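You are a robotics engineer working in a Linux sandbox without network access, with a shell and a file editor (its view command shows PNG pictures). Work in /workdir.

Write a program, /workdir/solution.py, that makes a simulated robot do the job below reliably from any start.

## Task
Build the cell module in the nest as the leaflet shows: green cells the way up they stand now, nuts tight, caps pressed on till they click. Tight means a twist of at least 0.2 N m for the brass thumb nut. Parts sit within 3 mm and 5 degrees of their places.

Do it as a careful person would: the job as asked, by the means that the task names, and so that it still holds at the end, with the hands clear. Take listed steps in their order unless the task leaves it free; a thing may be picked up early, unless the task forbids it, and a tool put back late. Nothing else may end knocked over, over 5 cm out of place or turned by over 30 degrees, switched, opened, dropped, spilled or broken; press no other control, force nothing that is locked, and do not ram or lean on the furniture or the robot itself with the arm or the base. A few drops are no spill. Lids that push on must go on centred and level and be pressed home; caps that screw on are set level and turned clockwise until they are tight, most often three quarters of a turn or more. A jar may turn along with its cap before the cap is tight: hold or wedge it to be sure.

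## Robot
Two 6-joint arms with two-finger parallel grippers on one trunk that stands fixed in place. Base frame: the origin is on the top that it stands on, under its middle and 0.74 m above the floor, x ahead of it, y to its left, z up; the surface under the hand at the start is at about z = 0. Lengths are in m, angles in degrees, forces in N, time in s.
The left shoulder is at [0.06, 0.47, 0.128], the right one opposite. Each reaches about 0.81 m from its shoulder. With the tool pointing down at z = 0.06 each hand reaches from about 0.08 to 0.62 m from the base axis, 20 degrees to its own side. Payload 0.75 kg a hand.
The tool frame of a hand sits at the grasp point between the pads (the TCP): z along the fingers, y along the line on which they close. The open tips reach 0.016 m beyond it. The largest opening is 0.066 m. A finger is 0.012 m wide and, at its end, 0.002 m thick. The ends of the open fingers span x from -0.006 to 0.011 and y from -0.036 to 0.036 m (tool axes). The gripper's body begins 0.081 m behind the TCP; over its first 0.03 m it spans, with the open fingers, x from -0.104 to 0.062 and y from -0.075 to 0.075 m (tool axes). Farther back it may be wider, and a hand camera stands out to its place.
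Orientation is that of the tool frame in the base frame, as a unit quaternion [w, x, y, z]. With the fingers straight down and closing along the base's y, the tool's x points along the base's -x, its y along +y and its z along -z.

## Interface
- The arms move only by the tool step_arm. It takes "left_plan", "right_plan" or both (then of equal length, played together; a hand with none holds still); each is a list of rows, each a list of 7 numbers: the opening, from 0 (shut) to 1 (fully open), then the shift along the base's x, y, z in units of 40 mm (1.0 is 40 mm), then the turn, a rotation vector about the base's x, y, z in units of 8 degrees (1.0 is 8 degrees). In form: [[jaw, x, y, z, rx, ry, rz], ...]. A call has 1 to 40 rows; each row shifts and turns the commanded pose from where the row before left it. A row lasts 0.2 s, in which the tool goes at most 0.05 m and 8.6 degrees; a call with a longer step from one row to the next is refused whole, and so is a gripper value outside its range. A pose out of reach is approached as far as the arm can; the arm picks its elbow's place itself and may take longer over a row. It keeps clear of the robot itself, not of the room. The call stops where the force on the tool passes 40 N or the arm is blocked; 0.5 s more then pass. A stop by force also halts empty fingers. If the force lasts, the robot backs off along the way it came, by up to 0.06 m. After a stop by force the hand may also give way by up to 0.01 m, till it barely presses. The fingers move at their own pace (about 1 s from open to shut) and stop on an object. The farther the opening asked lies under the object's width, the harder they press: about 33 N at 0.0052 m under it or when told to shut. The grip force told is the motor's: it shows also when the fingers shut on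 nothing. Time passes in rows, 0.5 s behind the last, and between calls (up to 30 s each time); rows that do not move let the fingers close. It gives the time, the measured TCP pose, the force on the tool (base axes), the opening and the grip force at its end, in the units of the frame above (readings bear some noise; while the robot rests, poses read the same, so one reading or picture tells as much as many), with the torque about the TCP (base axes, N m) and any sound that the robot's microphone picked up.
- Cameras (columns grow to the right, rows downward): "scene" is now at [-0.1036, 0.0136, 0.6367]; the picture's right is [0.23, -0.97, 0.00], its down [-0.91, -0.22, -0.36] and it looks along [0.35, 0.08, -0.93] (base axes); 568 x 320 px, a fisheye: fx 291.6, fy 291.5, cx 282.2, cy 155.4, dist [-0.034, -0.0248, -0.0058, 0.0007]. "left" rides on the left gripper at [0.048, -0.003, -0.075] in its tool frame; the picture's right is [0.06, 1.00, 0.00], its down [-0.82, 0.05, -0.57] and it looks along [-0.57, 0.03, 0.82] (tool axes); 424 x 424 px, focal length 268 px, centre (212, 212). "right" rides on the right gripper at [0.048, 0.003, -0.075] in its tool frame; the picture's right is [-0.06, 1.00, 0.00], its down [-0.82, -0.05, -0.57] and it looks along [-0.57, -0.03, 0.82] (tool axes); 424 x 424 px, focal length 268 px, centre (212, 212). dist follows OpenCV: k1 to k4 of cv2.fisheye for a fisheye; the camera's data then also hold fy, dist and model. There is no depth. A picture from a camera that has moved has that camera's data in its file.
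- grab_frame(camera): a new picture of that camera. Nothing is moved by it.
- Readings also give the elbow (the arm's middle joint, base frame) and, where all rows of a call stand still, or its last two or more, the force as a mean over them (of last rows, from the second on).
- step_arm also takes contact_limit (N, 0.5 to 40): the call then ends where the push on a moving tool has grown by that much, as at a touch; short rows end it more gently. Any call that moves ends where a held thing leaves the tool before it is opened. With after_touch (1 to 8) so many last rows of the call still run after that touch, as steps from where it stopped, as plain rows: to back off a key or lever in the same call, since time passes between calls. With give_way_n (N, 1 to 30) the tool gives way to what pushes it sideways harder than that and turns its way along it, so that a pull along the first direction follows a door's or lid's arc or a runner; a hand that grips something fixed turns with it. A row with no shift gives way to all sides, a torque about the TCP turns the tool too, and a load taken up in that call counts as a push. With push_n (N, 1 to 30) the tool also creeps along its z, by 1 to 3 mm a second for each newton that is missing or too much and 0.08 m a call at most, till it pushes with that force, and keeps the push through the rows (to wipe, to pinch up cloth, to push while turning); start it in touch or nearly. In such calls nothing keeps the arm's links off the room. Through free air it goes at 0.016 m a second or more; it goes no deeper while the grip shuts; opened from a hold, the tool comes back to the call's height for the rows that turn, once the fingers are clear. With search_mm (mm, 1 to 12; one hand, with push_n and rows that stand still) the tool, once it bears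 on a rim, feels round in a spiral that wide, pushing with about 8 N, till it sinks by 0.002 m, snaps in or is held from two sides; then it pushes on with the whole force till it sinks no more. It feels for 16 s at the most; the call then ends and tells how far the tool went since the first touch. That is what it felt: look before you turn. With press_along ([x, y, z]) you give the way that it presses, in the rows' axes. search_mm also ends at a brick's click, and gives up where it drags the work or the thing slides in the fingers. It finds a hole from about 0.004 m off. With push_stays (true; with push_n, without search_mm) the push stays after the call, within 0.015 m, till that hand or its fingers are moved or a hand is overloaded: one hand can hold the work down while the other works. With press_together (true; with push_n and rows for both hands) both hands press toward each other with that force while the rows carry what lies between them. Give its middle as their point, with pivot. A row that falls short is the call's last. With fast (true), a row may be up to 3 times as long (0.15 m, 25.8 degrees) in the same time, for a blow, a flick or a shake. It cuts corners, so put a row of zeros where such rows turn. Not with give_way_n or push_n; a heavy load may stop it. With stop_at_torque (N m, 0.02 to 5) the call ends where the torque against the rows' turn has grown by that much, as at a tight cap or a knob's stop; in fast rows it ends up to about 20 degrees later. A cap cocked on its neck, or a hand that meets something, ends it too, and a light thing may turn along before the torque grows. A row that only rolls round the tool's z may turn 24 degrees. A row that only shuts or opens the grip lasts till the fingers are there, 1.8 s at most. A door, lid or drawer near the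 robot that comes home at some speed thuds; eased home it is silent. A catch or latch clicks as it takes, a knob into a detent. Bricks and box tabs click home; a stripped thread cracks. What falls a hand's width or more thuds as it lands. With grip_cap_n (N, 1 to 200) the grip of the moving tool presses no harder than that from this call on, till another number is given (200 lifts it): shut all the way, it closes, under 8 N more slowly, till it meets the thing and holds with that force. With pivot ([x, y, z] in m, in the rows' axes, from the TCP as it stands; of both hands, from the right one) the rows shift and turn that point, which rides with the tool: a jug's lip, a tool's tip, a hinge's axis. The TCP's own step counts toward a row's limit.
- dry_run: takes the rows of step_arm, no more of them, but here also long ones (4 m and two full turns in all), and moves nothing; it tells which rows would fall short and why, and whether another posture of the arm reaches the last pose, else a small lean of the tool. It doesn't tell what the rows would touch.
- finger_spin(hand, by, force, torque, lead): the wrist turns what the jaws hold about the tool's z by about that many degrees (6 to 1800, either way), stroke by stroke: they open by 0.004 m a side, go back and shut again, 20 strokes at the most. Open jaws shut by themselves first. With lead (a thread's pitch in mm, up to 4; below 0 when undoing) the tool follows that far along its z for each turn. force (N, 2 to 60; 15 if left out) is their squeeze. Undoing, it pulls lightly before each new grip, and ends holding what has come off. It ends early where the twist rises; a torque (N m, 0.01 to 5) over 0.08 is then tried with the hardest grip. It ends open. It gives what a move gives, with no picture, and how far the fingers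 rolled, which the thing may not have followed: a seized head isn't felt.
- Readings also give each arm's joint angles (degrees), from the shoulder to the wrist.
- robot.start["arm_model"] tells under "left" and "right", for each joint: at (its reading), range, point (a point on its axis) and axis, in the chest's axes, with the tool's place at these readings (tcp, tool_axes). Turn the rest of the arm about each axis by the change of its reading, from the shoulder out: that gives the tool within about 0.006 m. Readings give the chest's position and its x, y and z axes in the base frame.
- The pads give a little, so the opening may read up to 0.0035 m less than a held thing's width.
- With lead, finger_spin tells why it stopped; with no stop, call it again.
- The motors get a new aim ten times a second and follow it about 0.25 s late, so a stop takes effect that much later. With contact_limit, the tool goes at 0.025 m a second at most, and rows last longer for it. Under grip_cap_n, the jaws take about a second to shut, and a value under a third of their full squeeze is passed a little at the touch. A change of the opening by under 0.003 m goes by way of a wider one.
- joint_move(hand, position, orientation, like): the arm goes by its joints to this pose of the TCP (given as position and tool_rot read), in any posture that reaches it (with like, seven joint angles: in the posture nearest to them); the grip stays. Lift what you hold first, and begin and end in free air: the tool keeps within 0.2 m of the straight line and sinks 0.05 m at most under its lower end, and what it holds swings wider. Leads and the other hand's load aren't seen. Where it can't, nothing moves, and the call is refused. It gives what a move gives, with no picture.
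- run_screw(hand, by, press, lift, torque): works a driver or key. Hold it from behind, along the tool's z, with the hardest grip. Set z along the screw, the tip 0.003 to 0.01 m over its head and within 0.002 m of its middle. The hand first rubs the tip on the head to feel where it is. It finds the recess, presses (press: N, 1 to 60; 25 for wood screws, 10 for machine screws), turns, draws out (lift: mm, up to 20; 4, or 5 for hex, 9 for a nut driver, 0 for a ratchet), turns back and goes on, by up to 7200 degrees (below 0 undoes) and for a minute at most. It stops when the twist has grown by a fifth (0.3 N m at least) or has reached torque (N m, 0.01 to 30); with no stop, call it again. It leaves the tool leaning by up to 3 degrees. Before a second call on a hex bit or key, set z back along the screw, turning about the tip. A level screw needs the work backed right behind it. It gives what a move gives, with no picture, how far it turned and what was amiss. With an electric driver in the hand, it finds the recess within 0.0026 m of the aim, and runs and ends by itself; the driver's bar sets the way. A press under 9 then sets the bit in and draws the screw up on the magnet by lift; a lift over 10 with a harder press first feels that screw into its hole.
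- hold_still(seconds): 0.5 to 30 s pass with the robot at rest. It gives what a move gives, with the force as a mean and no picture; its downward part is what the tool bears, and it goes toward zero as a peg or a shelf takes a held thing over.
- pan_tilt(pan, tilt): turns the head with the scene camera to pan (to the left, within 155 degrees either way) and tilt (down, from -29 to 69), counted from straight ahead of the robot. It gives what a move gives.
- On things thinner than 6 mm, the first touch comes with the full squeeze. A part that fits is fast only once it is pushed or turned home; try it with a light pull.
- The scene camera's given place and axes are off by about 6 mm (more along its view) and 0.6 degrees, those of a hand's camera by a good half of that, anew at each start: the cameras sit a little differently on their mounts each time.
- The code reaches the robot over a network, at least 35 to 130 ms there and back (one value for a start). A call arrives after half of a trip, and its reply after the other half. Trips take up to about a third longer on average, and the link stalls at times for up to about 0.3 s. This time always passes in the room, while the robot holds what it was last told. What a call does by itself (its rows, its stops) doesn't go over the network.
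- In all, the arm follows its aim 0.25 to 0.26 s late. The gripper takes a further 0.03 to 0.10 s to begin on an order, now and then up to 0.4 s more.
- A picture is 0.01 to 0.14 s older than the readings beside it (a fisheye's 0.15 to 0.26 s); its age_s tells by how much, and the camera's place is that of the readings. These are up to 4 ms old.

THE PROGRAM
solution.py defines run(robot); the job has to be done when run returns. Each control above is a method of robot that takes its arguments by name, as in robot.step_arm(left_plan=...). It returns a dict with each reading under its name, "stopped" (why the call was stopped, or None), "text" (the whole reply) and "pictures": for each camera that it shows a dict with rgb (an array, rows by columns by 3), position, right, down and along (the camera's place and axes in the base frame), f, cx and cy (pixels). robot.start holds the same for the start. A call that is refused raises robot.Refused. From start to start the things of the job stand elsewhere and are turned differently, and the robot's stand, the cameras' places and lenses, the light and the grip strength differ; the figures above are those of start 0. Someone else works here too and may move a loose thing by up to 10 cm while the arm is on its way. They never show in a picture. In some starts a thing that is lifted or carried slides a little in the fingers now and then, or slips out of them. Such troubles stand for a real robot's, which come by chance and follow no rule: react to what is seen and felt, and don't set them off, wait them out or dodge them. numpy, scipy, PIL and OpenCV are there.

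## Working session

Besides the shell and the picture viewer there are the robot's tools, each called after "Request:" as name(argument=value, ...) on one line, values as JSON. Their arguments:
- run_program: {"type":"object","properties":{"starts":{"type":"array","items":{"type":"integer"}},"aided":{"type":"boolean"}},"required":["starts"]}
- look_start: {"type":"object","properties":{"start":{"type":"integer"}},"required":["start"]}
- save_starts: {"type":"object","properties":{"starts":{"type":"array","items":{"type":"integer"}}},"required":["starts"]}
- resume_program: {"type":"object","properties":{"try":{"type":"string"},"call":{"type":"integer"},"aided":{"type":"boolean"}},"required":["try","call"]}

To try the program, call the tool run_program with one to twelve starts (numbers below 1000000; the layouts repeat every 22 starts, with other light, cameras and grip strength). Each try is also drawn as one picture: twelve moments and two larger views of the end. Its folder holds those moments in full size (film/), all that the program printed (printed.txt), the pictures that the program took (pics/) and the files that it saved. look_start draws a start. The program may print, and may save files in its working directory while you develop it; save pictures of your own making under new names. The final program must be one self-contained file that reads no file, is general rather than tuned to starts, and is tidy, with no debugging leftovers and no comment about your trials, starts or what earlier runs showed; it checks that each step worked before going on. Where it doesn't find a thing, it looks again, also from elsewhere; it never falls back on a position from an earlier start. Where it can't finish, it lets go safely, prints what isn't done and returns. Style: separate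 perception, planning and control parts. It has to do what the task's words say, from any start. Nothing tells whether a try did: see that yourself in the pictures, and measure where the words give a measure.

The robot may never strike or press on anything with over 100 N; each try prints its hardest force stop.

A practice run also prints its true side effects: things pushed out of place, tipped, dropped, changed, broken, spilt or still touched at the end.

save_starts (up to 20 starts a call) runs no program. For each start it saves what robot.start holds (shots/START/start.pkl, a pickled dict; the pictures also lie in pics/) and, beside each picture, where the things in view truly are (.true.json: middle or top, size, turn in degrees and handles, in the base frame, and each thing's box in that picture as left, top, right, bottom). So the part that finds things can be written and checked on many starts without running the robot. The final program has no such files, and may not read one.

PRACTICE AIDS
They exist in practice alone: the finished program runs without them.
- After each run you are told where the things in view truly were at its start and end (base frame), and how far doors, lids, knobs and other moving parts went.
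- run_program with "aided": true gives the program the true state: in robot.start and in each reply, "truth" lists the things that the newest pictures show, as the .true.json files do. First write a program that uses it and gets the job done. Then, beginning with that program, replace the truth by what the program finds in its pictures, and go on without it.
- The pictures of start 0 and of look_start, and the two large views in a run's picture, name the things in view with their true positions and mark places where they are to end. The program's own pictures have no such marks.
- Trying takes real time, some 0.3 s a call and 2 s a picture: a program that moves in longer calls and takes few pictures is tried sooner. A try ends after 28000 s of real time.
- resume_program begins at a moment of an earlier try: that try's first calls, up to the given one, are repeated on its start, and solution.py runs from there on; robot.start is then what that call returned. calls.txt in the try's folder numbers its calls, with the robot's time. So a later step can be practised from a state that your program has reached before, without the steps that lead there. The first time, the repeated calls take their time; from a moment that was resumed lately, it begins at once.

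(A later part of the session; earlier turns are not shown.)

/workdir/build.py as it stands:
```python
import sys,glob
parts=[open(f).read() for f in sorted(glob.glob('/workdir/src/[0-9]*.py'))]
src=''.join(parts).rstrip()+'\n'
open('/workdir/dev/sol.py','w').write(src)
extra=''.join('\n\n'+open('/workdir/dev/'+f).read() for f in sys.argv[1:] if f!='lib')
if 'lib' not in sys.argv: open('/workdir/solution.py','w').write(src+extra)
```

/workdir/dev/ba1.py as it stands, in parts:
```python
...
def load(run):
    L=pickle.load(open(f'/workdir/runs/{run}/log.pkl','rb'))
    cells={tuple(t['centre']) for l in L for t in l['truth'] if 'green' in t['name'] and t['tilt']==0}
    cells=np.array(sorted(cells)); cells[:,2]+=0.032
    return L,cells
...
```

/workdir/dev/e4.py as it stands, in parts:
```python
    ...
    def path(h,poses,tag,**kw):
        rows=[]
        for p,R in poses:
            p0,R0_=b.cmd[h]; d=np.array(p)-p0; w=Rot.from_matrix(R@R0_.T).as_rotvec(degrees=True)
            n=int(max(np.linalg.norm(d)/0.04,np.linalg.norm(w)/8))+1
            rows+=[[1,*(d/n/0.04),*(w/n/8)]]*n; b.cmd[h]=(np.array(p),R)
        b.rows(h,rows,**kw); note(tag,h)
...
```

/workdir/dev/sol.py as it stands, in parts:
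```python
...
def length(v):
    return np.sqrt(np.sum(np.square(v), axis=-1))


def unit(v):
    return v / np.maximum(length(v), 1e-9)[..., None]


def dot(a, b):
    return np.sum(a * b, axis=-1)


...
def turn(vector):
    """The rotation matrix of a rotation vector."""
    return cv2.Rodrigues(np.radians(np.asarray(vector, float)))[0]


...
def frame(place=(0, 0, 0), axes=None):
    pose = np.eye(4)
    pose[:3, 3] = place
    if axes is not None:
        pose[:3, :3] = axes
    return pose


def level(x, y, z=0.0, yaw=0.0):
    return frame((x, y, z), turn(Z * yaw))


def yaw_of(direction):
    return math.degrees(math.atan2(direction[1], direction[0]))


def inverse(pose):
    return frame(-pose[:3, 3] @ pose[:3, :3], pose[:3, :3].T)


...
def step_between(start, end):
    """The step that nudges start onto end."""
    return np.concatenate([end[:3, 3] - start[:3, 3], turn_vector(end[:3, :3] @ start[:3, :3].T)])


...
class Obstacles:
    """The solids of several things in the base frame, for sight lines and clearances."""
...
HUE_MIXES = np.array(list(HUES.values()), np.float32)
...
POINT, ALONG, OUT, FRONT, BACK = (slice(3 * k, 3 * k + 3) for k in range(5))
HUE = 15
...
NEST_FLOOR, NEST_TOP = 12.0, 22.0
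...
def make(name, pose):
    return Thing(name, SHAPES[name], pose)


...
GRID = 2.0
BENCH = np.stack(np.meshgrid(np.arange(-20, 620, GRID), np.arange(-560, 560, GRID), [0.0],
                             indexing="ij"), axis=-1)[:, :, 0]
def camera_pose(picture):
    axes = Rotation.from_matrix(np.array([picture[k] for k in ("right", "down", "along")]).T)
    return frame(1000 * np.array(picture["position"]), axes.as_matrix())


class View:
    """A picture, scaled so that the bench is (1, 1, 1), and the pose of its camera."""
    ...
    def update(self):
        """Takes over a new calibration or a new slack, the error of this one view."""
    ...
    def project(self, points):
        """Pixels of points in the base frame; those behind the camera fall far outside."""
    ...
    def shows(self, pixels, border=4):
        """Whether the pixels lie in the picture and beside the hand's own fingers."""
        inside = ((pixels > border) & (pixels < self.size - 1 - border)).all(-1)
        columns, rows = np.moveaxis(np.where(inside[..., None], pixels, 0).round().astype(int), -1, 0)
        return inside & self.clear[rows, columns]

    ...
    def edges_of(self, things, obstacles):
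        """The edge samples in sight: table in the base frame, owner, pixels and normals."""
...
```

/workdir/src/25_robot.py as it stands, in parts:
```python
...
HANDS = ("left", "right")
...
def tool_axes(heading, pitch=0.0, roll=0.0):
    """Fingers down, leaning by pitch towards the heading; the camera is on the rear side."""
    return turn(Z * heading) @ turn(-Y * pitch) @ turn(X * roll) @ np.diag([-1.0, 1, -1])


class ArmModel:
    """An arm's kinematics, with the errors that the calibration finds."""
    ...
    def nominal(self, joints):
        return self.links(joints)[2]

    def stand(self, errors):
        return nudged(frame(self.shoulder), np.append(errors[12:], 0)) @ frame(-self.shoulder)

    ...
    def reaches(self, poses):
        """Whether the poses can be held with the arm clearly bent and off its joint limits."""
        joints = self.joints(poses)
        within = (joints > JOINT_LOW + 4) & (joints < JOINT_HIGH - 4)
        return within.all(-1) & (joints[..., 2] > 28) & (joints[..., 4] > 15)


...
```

View /workdir/tmp/m2.png

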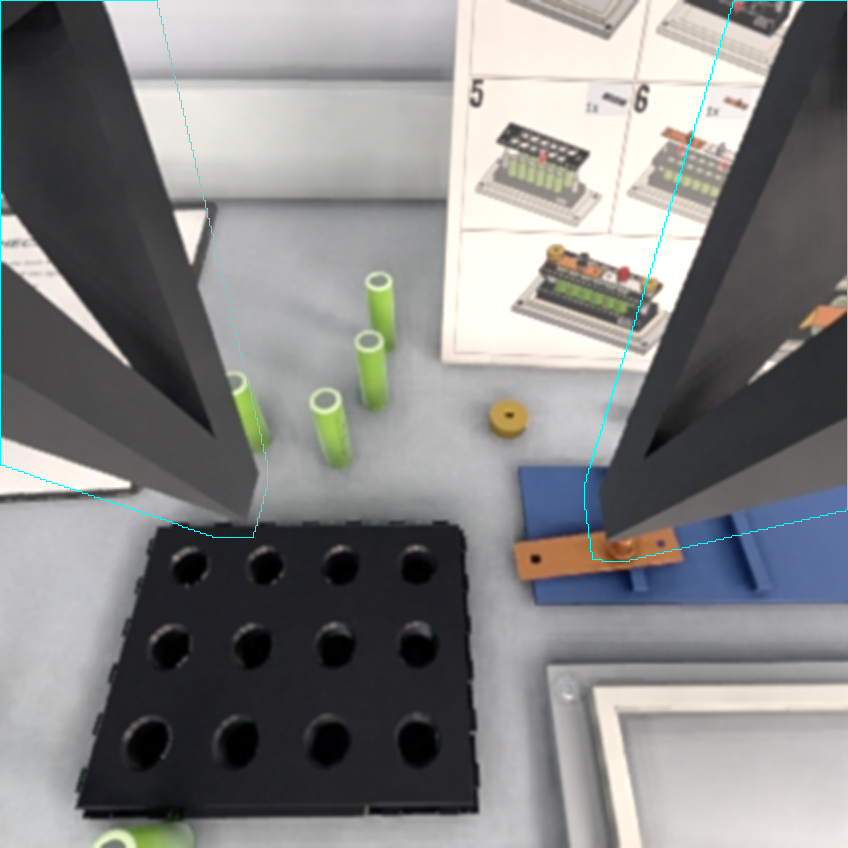

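```bash
cd /workdir; df -h . | tail -1; du -sh runs; ls runs/005_start4 runs/005_start4/pics | head -30; cat > src/35_finding.py <<'E'
# ======================================================================================
# Perception: finding the things on the bench
# ======================================================================================


def ramp(value, low, high):
    return np.clip((value - low) / (high - low), 0, 1)


def likeness(colours, tint):
    """How much colours look like a tint, from 0 to 1."""
    red, green, blue = np.moveaxis(colours, -1, 0) + 0.03
    if tint == "dark":
        return ramp(np.maximum(np.maximum(red, green), blue), 0.55, 0.4)
    if tint == "blue":
        return ramp(blue / red, 1.3, 1.6) * ramp(blue, 0.2, 0.3)
    if tint == "cream":
        return ramp(red / blue, 1.04, 1.12) * ramp(red / blue, 1.5, 1.35) * ramp(green, 0.8, 1.0)
    if tint == "green":
        return ramp(green / blue, 1.25, 1.5) * ramp(green / red, 1.0, 1.1) * ramp(green, 0.2, 0.3)
    warm = ramp(red / blue, 1.35, 1.7) * ramp(red, 0.2, 0.3)
    yellowness = (green - blue) / np.maximum(red - blue, 1e-3)
    if tint == "brass":
        return warm * ramp(yellowness, 0.5, 0.6) * ramp(yellowness, 1.05, 0.95)
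    if tint == "copper":
        return warm * ramp(yellowness, 0.14, 0.22) * ramp(yellowness, 0.6, 0.5)
    return warm * ramp(yellowness, 0.2, 0.12)


def overhead(views, layers, z, masks=None):
    """Lays one layer of each view onto the bench at height z: the mean, and the views' weight."""
    total, weight = 0.0, 0.0
    points = BENCH + Z * z
    for number, (view, layer) in enumerate(zip(views, layers)):
        pixels = view.project(points).astype(np.float32)
        usable = view.clear if masks is None else masks[number]
        share = cv2.remap(usable.astype(np.float32), pixels, None, cv2.INTER_LINEAR)
        share *= ramp((view.eye[2] - z) / length(points - view.eye), 0.35, 0.6)
        total = total + share * cv2.remap(layer.astype(np.float32), pixels, None, cv2.INTER_LINEAR)
        weight = weight + share
    return (total / np.maximum(weight, 0.5)).astype(np.float32), weight


def oblong(long, wide, yaw, reach):
    """A mask of a rectangle on the bench's grid."""
    steps = GRID * np.arange(-math.ceil(reach / GRID), math.ceil(reach / GRID) + 1)
    local = np.stack(np.meshgrid(steps, steps, indexing="ij"), axis=-1) @ turn(Z * yaw)[:2, :2]
    return np.prod(ramp(np.array([long, wide]) / 2 - np.abs(local), -GRID / 2, GRID / 2), axis=-1)


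def oblong_scores(chart, long, wide, yaws, band=10.0, border=None):
    """How much the chart is higher in a rectangle (or its border) than around it."""
    reach, scores = math.hypot(long, wide) / 2 + 1.5 * band, []
    for yaw in yaws:
        inside = oblong(long, wide, yaw, reach)
        around = oblong(long + 2 * band, wide + 2 * band, yaw, reach) - inside
        if border:
            hollow = oblong(long - 2 * border, wide - 2 * border, yaw, reach)
            inside, around = inside - hollow, around + hollow
        kernel = (inside / inside.sum() - around / around.sum()).astype(np.float32)
        scores.append(cv2.filter2D(chart, -1, kernel, borderType=cv2.BORDER_CONSTANT))
    return np.array(scores)


def best_oblong(chart, long, wide, yaws, **options):
    scores = oblong_scores(chart, long, wide, yaws, **options)
    turned, row, column = np.unravel_index(scores.argmax(), scores.shape)
    return scores.max(), level(*BENCH[row, column, :2], 0, yaws[turned])


def find_fixtures(views):
    """The nest, the blue rest and the rack; a fixture that does not show is left out."""
    across = np.arange(-120, -59, 2.0)
    fixtures = {}
    for name, tint, z, size, border in (("nest", "cream", NEST_TOP, (212, 80), 10),
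                                        ("rest", "blue", 6, (250, 90), None),
                                        ("rack", "dark", 30, (168, 132), None)):
        chart, _ = overhead(views, [likeness(view.image, tint) for view in views], z)
        score, pose = best_oblong(chart, *size, across, border=border)
        if score > 0.35:
            fixtures[name] = make(name, pose)
    return fixtures


def align(view, things):
    """Turns a view whose pose is some degrees off until the things' outlines match."""
    table, _, _, normals = view.edges_of(things, Obstacles(things))
    rays = (table[:, POINT] - view.eye) @ view.pose[:3, :3]
    turns = np.array(list(itertools.product(np.arange(-9, 9.1), np.arange(-9, 9.1), np.arange(-8, 8.1, 2))))
    turned = rays @ Rotation.from_rotvec(turns, degrees=True).as_matrix()
    pixels = turned[..., :2] / turned[..., 2:] * view.focal + view.middle
    inner, outer = (cv2.remap(view.image, (pixels + side * normals).astype(np.float32), None,
                              cv2.INTER_LINEAR) for side in (-3.5, 3.5))
    fall = dot(inner - outer, HUE_MIXES[table[:, HUE].astype(int)])
    scores = (np.clip(fall, -0.1, 0.3) * view.shows(pixels)).sum(1)
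    view.slack = step_between(view.unsettled, view.pose @ frame(axes=turn(turns[scores.argmax()])))
    view.update()


E
cat > src/50_control.py <<'E'
# ======================================================================================
# Control: the arms
# ======================================================================================

ROW_SHIFT, ROW_TURN = 40.0, 8.0


class Arm:
    """One arm. Its poses are true tool poses; `aim` is the nominal pose last commanded."""

    def __init__(self, rig, hand):
        self.rig, self.hand, self.model = rig, hand, ArmModel(hand)
        self.read(rig.robot.start)
        self.aim = self.model.nominal(self.joints)
        self.model.mount = inverse(self.aim) @ camera_pose(rig.robot.start["pictures"][hand])
        self.jaw = 1.0

    def read(self, reply):
        """Takes the readings; the joint angles are sharpened with the finer tool position."""
        joints = np.delete(reply[self.hand + "_joint angles"], 2)
        axes = Rotation.from_quat(np.roll(reply[self.hand + "_tool_rot"], -1)).as_matrix()
        tool = frame(1000 * np.array(reply[self.hand + "_position"]), axes)
        weights = np.array([10, 10, 10, 30, 30, 30.0])
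        rows = np.vstack([self.model.jacobian(joints) * weights[:, None], 35 * np.eye(6)])
        misses = np.append(step_between(self.model.nominal(joints), tool) * weights, np.zeros(6))
        self.joints = joints + np.linalg.lstsq(rows, misses, rcond=None)[0]
        self.opening = 1000 * reply[self.hand + "_width"]
        self.force = np.array(reply[self.hand + "_wrist_force"])

    @property
    def pose(self):
        return self.model.tool(self.joints)

    def swing(self, joints):
        """Goes by the joints to these readings."""
        target = self.model.nominal(joints)
        quaternion = np.roll(Rotation.from_matrix(target[:3, :3]).as_quat(), 1)
        reply = self.rig.call("joint_move", hand=self.hand, position=(target[:3, 3] / 1000).tolist(),
                              orientation=quaternion.tolist(), like=np.insert(joints, 2, 0).tolist())
        self.aim = target
        return reply

    def run(self, aims, **options):
        """One row for each nominal pose."""
        rows = []
        for aim in aims:
            step = step_between(self.aim, aim)
            rows.append([self.jaw, *(step[:3] / ROW_SHIFT).tolist(), *(step[3:] / ROW_TURN).tolist()])
            self.aim = aim
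        return self.rig.call("step_arm", **{self.hand + "_plan": rows}, **options)

    def wait(self, rows=2, **options):
        return self.run([self.aim] * rows, **options)

    def look(self):
        picture = self.rig.robot.grab_frame(camera=self.hand)["pictures"][self.hand]
        return View(picture, self.model, self.joints, self.opening)


class Rig:
    """The robot: both arms and the head."""

    def __init__(self, robot):
        self.robot = robot
        self.arms = {hand: Arm(self, hand) for hand in HANDS}

    def call(self, control, **arguments):
        reply = getattr(self.robot, control)(**arguments)
        for arm in self.arms.values():
            arm.read(reply)
        return reply

    def look(self):
        return View(self.robot.grab_frame(camera="scene")["pictures"]["scene"])


E
python - <<'E'
s=open('/workdir/src/25_robot.py').read()
s=s.replace('''    def stand(self''','''    def jacobian(self, joints):
        """The tool's shift and turn for one degree of each joint."""
        pose = self.nominal(joints)
        changes = np.array([self.nominal(joints + change) - pose for change in 1e-4 * np.eye(6)]) / 1e-4
        spins = changes[:, :3, :3] @ pose[:3, :3].T
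        return np.vstack([changes[:, :3, 3].T, np.degrees(spins[:, [2, 0, 1], [1, 2, 0]]).T])

    def stand(self''')
open('/workdir/src/25_robot.py','w').write(s)
E
cat > dev/rec.py <<'E'
import pickle, time, os, traceback
np.set_printoptions(precision=2, suppress=True, linewidth=200)
def _strip(r):
    r = dict(r)
    if 'pictures' in r:
        r['pictures'] = {c: {**{k: v for k, v in p.items() if k != 'rgb'}, 'png': cv2.imencode('.png', p['rgb'])[1].tobytes()} for c, p in r['pictures'].items()}
    return r
class Recorder:
    def __init__(s, robot):
        s._r = robot; s.start = robot.start; s.Refused = robot.Refused; s._f = open('rec.pkl', 'wb'); s.n = 0; s.last = robot.start; s.truth = robot.start.get('truth')
        s._put(('start', {}, _strip(robot.start)))
    def _put(s, x): pickle.dump(x, s._f); s._f.flush()
    def __getattr__(s, name):
        def f(**kw):
            try: r = getattr(s._r, name)(**kw)
            except s.Refused as e: s._put((name, kw, str(e))); raise
            s.n += 1; s._put((name, kw, _strip(r)))
            if 'clock' in r: s.last = r
            if r.get('truth'): s.truth = r['truth']
            return r
        return f
E
cat > dev/x_survey.py <<'E'
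SURVEY=[(220,120,270,0,-30),(140,200,220,-90,-30),(220,360,270,-120,-30),(380,280,270,-170,-30),(380,40,270,-170,-30),(460,200,270,90,-30),(380,440,270,150,-30)]
def aimed(model,target,dist,axes):
    sight=unit(np.array([-0.27,0,0.96]))
    return frame(target-axes@(model.mount[:3,3]+dist*sight),axes)
def park(arm):
    arm.swing(arm.model.joints(frame((260,arm.model.side*470,260),tool_axes(0))))
def run(robot):
    robot=Recorder(robot); rig=Rig(robot); print(os.cpu_count(),os.getcwd())
    for arm in rig.arms.values(): park(arm)
    rig.call('pan_tilt',pan=0,tilt=62); rig.call('hold_still',seconds=0.5)
    sv=rig.look(); fx=find_fixtures([sv]); print({k:(t.pose[:3,3],round(yaw_of(t.pose[:3,0]))) for k,t in fx.items()})
    c=(fx['nest'].centre*2+fx['rest'].centre)/3
    for arm in rig.arms.values():
        s=arm.model.side
        poses=[aimed(arm.model,c+Y*s*30,d,tool_axes(s*h,p,s*r)) for d,h,p,r in ((340,-50,0,0),(300,-100,10,20),(270,-70,25,-20),(290,10,5,25))]
        poses+=[frame((x,s*y,z),tool_axes(s*h,p)) for x,y,z,h,p in SURVEY]
        for T in poses:
            if not arm.model.reaches(T): print('unreachable',T[:3,3],arm.model.joints(T)); continue
            r=arm.swing(arm.model.joints(T))
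            if r['stopped']: print(r['stopped'])
            arm.wait(1); arm.look()
        park(arm)
    print(robot.last['clock'],time.process_time())
E
python build.py rec.py x_survey.py; python - <<'E'
import sys; sys.path.insert(0,'/workdir/dev')
from dbg import *
exec(open('/workdir/dev/x_survey.py').read())
for s in list(range(20)):
    st=pickle.load(open(f'/workdir/shots/{s}/start.pkl','rb')); v=View(st['pictures']['scene']); t=time.time()
    fx=find_fixtures([v]); print(s,{k:(*t.pose[:2,3].astype(int).tolist(),round(yaw_of(t.pose[:3,0]))) for k,t in fx.items()},round(time.time()-t,2))
h='left'; m=ArmModel(h); q=np.array(st[h+'_joint angles'])[[0,1,3,4,5,6]]; m.mount=inverse(m.nominal(q))@camera_pose(st['pictures'][h])
for c in ([320,0,5],[270,-50,5],[370,-50,5]):
  for d,hh,p,r in ((340,-50,0,0),(300,-100,10,20),(270,-70,25,-20),(290,10,5,25)):
    T=aimed(m,np.array(c)+Y*30,d,tool_axes(hh,p,r)); print(T[:3,3],m.joints(T),m.reaches(T))
E
```

```text
/dev/vda        252G  2.0G   80G   3% /
217M	runs
runs/005_start4:
calls.txt
film
film.png
log.pkl
pics
printed.txt
solution.py

runs/005_start4/pics:
000_left.json
000_left.png
000_right.json
000_right.png
000_scene.json
000_scene.png
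004_scene.json
004_scene.png
007_right.json
007_right.png
011_right.json
011_right.png
014_right.json
014_right.png
018_right.json
018_right.png
021_right.json
021_right.png
026_right.json
026_right.png
0 {'nest': (276, -50, -90), 'rest': (406, -52, -90), 'rack': (86, -478, -92)} 3.82
1 {'nest': (274, -8, -90), 'rest': (402, -6, -90), 'rack': (330, 244, -92)} 3.46
2 {'nest': (264, -48, -90), 'rest': (392, -46, -90), 'rack': (44, 432, -90)} 3.56
3 {'nest': (276, 0, -90), 'rest': (398, 16, -90), 'rack': (86, -478, -92)} 3.45
4 {'nest': (274, -4, -90), 'rest': (406, -4, -90), 'rack': (82, -478, -92)} 2.9
5 {'nest': (218, -42, -90), 'rest': (350, -40, -90), 'rack': (82, -476, -92)} 3.01
6 {'nest': (276, -2, -90), 'rest': (390, -6, -92), 'rack': (332, 252, -90)} 3.37
7 {'nest': (282, 6, -90), 'rest': (408, 8, -88), 'rack': (96, -422, -86)} 3.44
8 {'nest': (266, -10, -90), 'rest': (392, -18, -92), 'rack': (554, -110, -90)} 3.09
9 {'nest': (276, -4, -90), 'rest': (406, -4, -90), 'rack': (334, 248, -90)} 3.44
10 {'nest': (276, -104, -90), 'rest': (408, -102, -90), 'rack': (92, -478, -90)} 3.06
11 {'nest': (210, -40, -90), 'rest': (338, -38, -90), 'rack': (554, -478, -90)} 3.16
12 {'nest': (268, -2, -90), 'rest': (388, 4, -88), 'rack': (324, 220, -88)} 3.17
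13 {'nest': (274, 98, -90), 'rest': (404, 100, -90), 'rack': (88, 444, -66)} 3.43
14 {'nest': (284, 6, -90), 'rest': (402, -6, -90), 'rack': (100, -476, -92)} 3.15
15 {'nest': (274, -116, -90), 'rest': (384, -112, -92), 'rack': (100, -470, -112)} 2.98
16 {'nest': (280, 100, -88), 'rest': (410, 102, -90), 'rack': (70, -438, -106)} 2.81
17 {'nest': (234, 96, -90), 'rest': (364, 96, -90), 'rack': (98, -434, -86)} 2.93
18 {'nest': (268, 100, -90), 'rest': (398, 98, -92), 'rack': (44, 440, -90)} 2.95
19 {'nest': (170, -112, -90), 'rest': (286, -146, -84), 'rack': (84, -478, -90)} 2.91
[294.29  65.97 257.9 ] [ 59.89  24.44  49.81  -0.   105.74   9.89] True
[262.75 109.07 198.78] [ 66.01  -1.73 100.51 -12.54  62.36 -28.24] True
[349.83 142.96 151.31] [ 35.01  10.49  97.07  33.31  67.66 -51.13] True
[288.47 -60.28 188.65] [69.73   nan   nan   nan   nan   nan] False
[244.29  15.97 257.9 ] [ 67.91  32.12  36.88  -0.   110.99  17.91] True
[212.75  59.07 198.78] [ 76.06   4.06  93.44 -15.64  66.03 -17.86] True
[299.83  92.96 151.31] [ 45.21   9.41  98.56  32.7   62.   -42.38] True
[ 238.47 -110.28  188.65] [75.07   nan   nan   nan   nan   nan] False
[344.29  15.97 257.9 ] [57.95   nan   nan   nan   nan   nan] False
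[312.75  59.07 198.78] [ 62.49  10.86  84.41 -10.93  65.09 -32.84] True
[399.83  92.96 151.31] [ 36.51  23.58  77.48  31.96  72.36 -46.1 ] True
[ 338.47 -110.28  188.65] [67.38   nan   nan   nan   nan   nan] False
```

```bash
cd /workdir; cat > dev/x_survey.py <<'E'
SURVEY=[(220,120,270,0,-30,0),(240,200,190,-35,5,25),(340,160,160,-70,25,-20),(260,130,200,-95,10,20),(140,200,220,-90,-30,0),(220,360,270,-120,-30,0),(380,280,270,-170,-30,0),(380,40,270,-170,-30,0),(460,200,270,90,-30,0),(380,440,270,150,-30,0)]
def park(arm):
    arm.swing(arm.model.joints(frame((260,arm.model.side*470,260),tool_axes(0))))
def run(robot):
    robot=Recorder(robot); rig=Rig(robot)
    for arm in rig.arms.values(): park(arm)
    rig.call('pan_tilt',pan=0,tilt=62); rig.call('hold_still',seconds=0.5)
    sv=rig.look()
    for arm in rig.arms.values():
        s=arm.model.side
        for x,y,z,h,p,r in SURVEY:
            T=frame((x,s*y,z),tool_axes(s*h,p,s*r))
            r=arm.swing(arm.model.joints(T))
            if r['stopped']: print(r['stopped'])
            arm.wait(1); arm.look()
        park(arm)
    print(robot.last['clock'],time.process_time(),os.cpu_count())
E
python build.py rec.py x_survey.py; python - <<'E'
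import sys; sys.path.insert(0,'/workdir/dev')
from dbg import *
exec(open('/workdir/dev/x_survey.py').read())
m=ArmModel('left')
for x,y,z,h,p,r in SURVEY:
    T=frame((x,y,z),tool_axes(h,p,r)); print(m.joints(T),m.reaches(T))
E
```

```text
[ 53.39  15.83  65.97  26.23 114.75  61.03] True
[ 70.24  -0.58 101.72 -23.    90.08  38.61] True
[ 33.76   6.83 100.32  33.25  68.65 -51.97] True
[ 65.93  -4.85 103.84 -14.23  63.28 -22.87] True
[ 77.8    3.96  91.78  -6.62 113.56 -13.26] True
[ 60.77 -25.25 111.72 -26.85 107.98 -64.37] True
[  43.11  -10.55   98.76  -24.56   74.16 -123.8 ] True
[  63.66   33.67   37.16  -29.04   98.72 -113.51] True
[ 23.03  15.52  66.42  27.48  85.86 113.99] True
[ -4.9  -23.55 110.41  17.87  68.77 142.2 ] True
```

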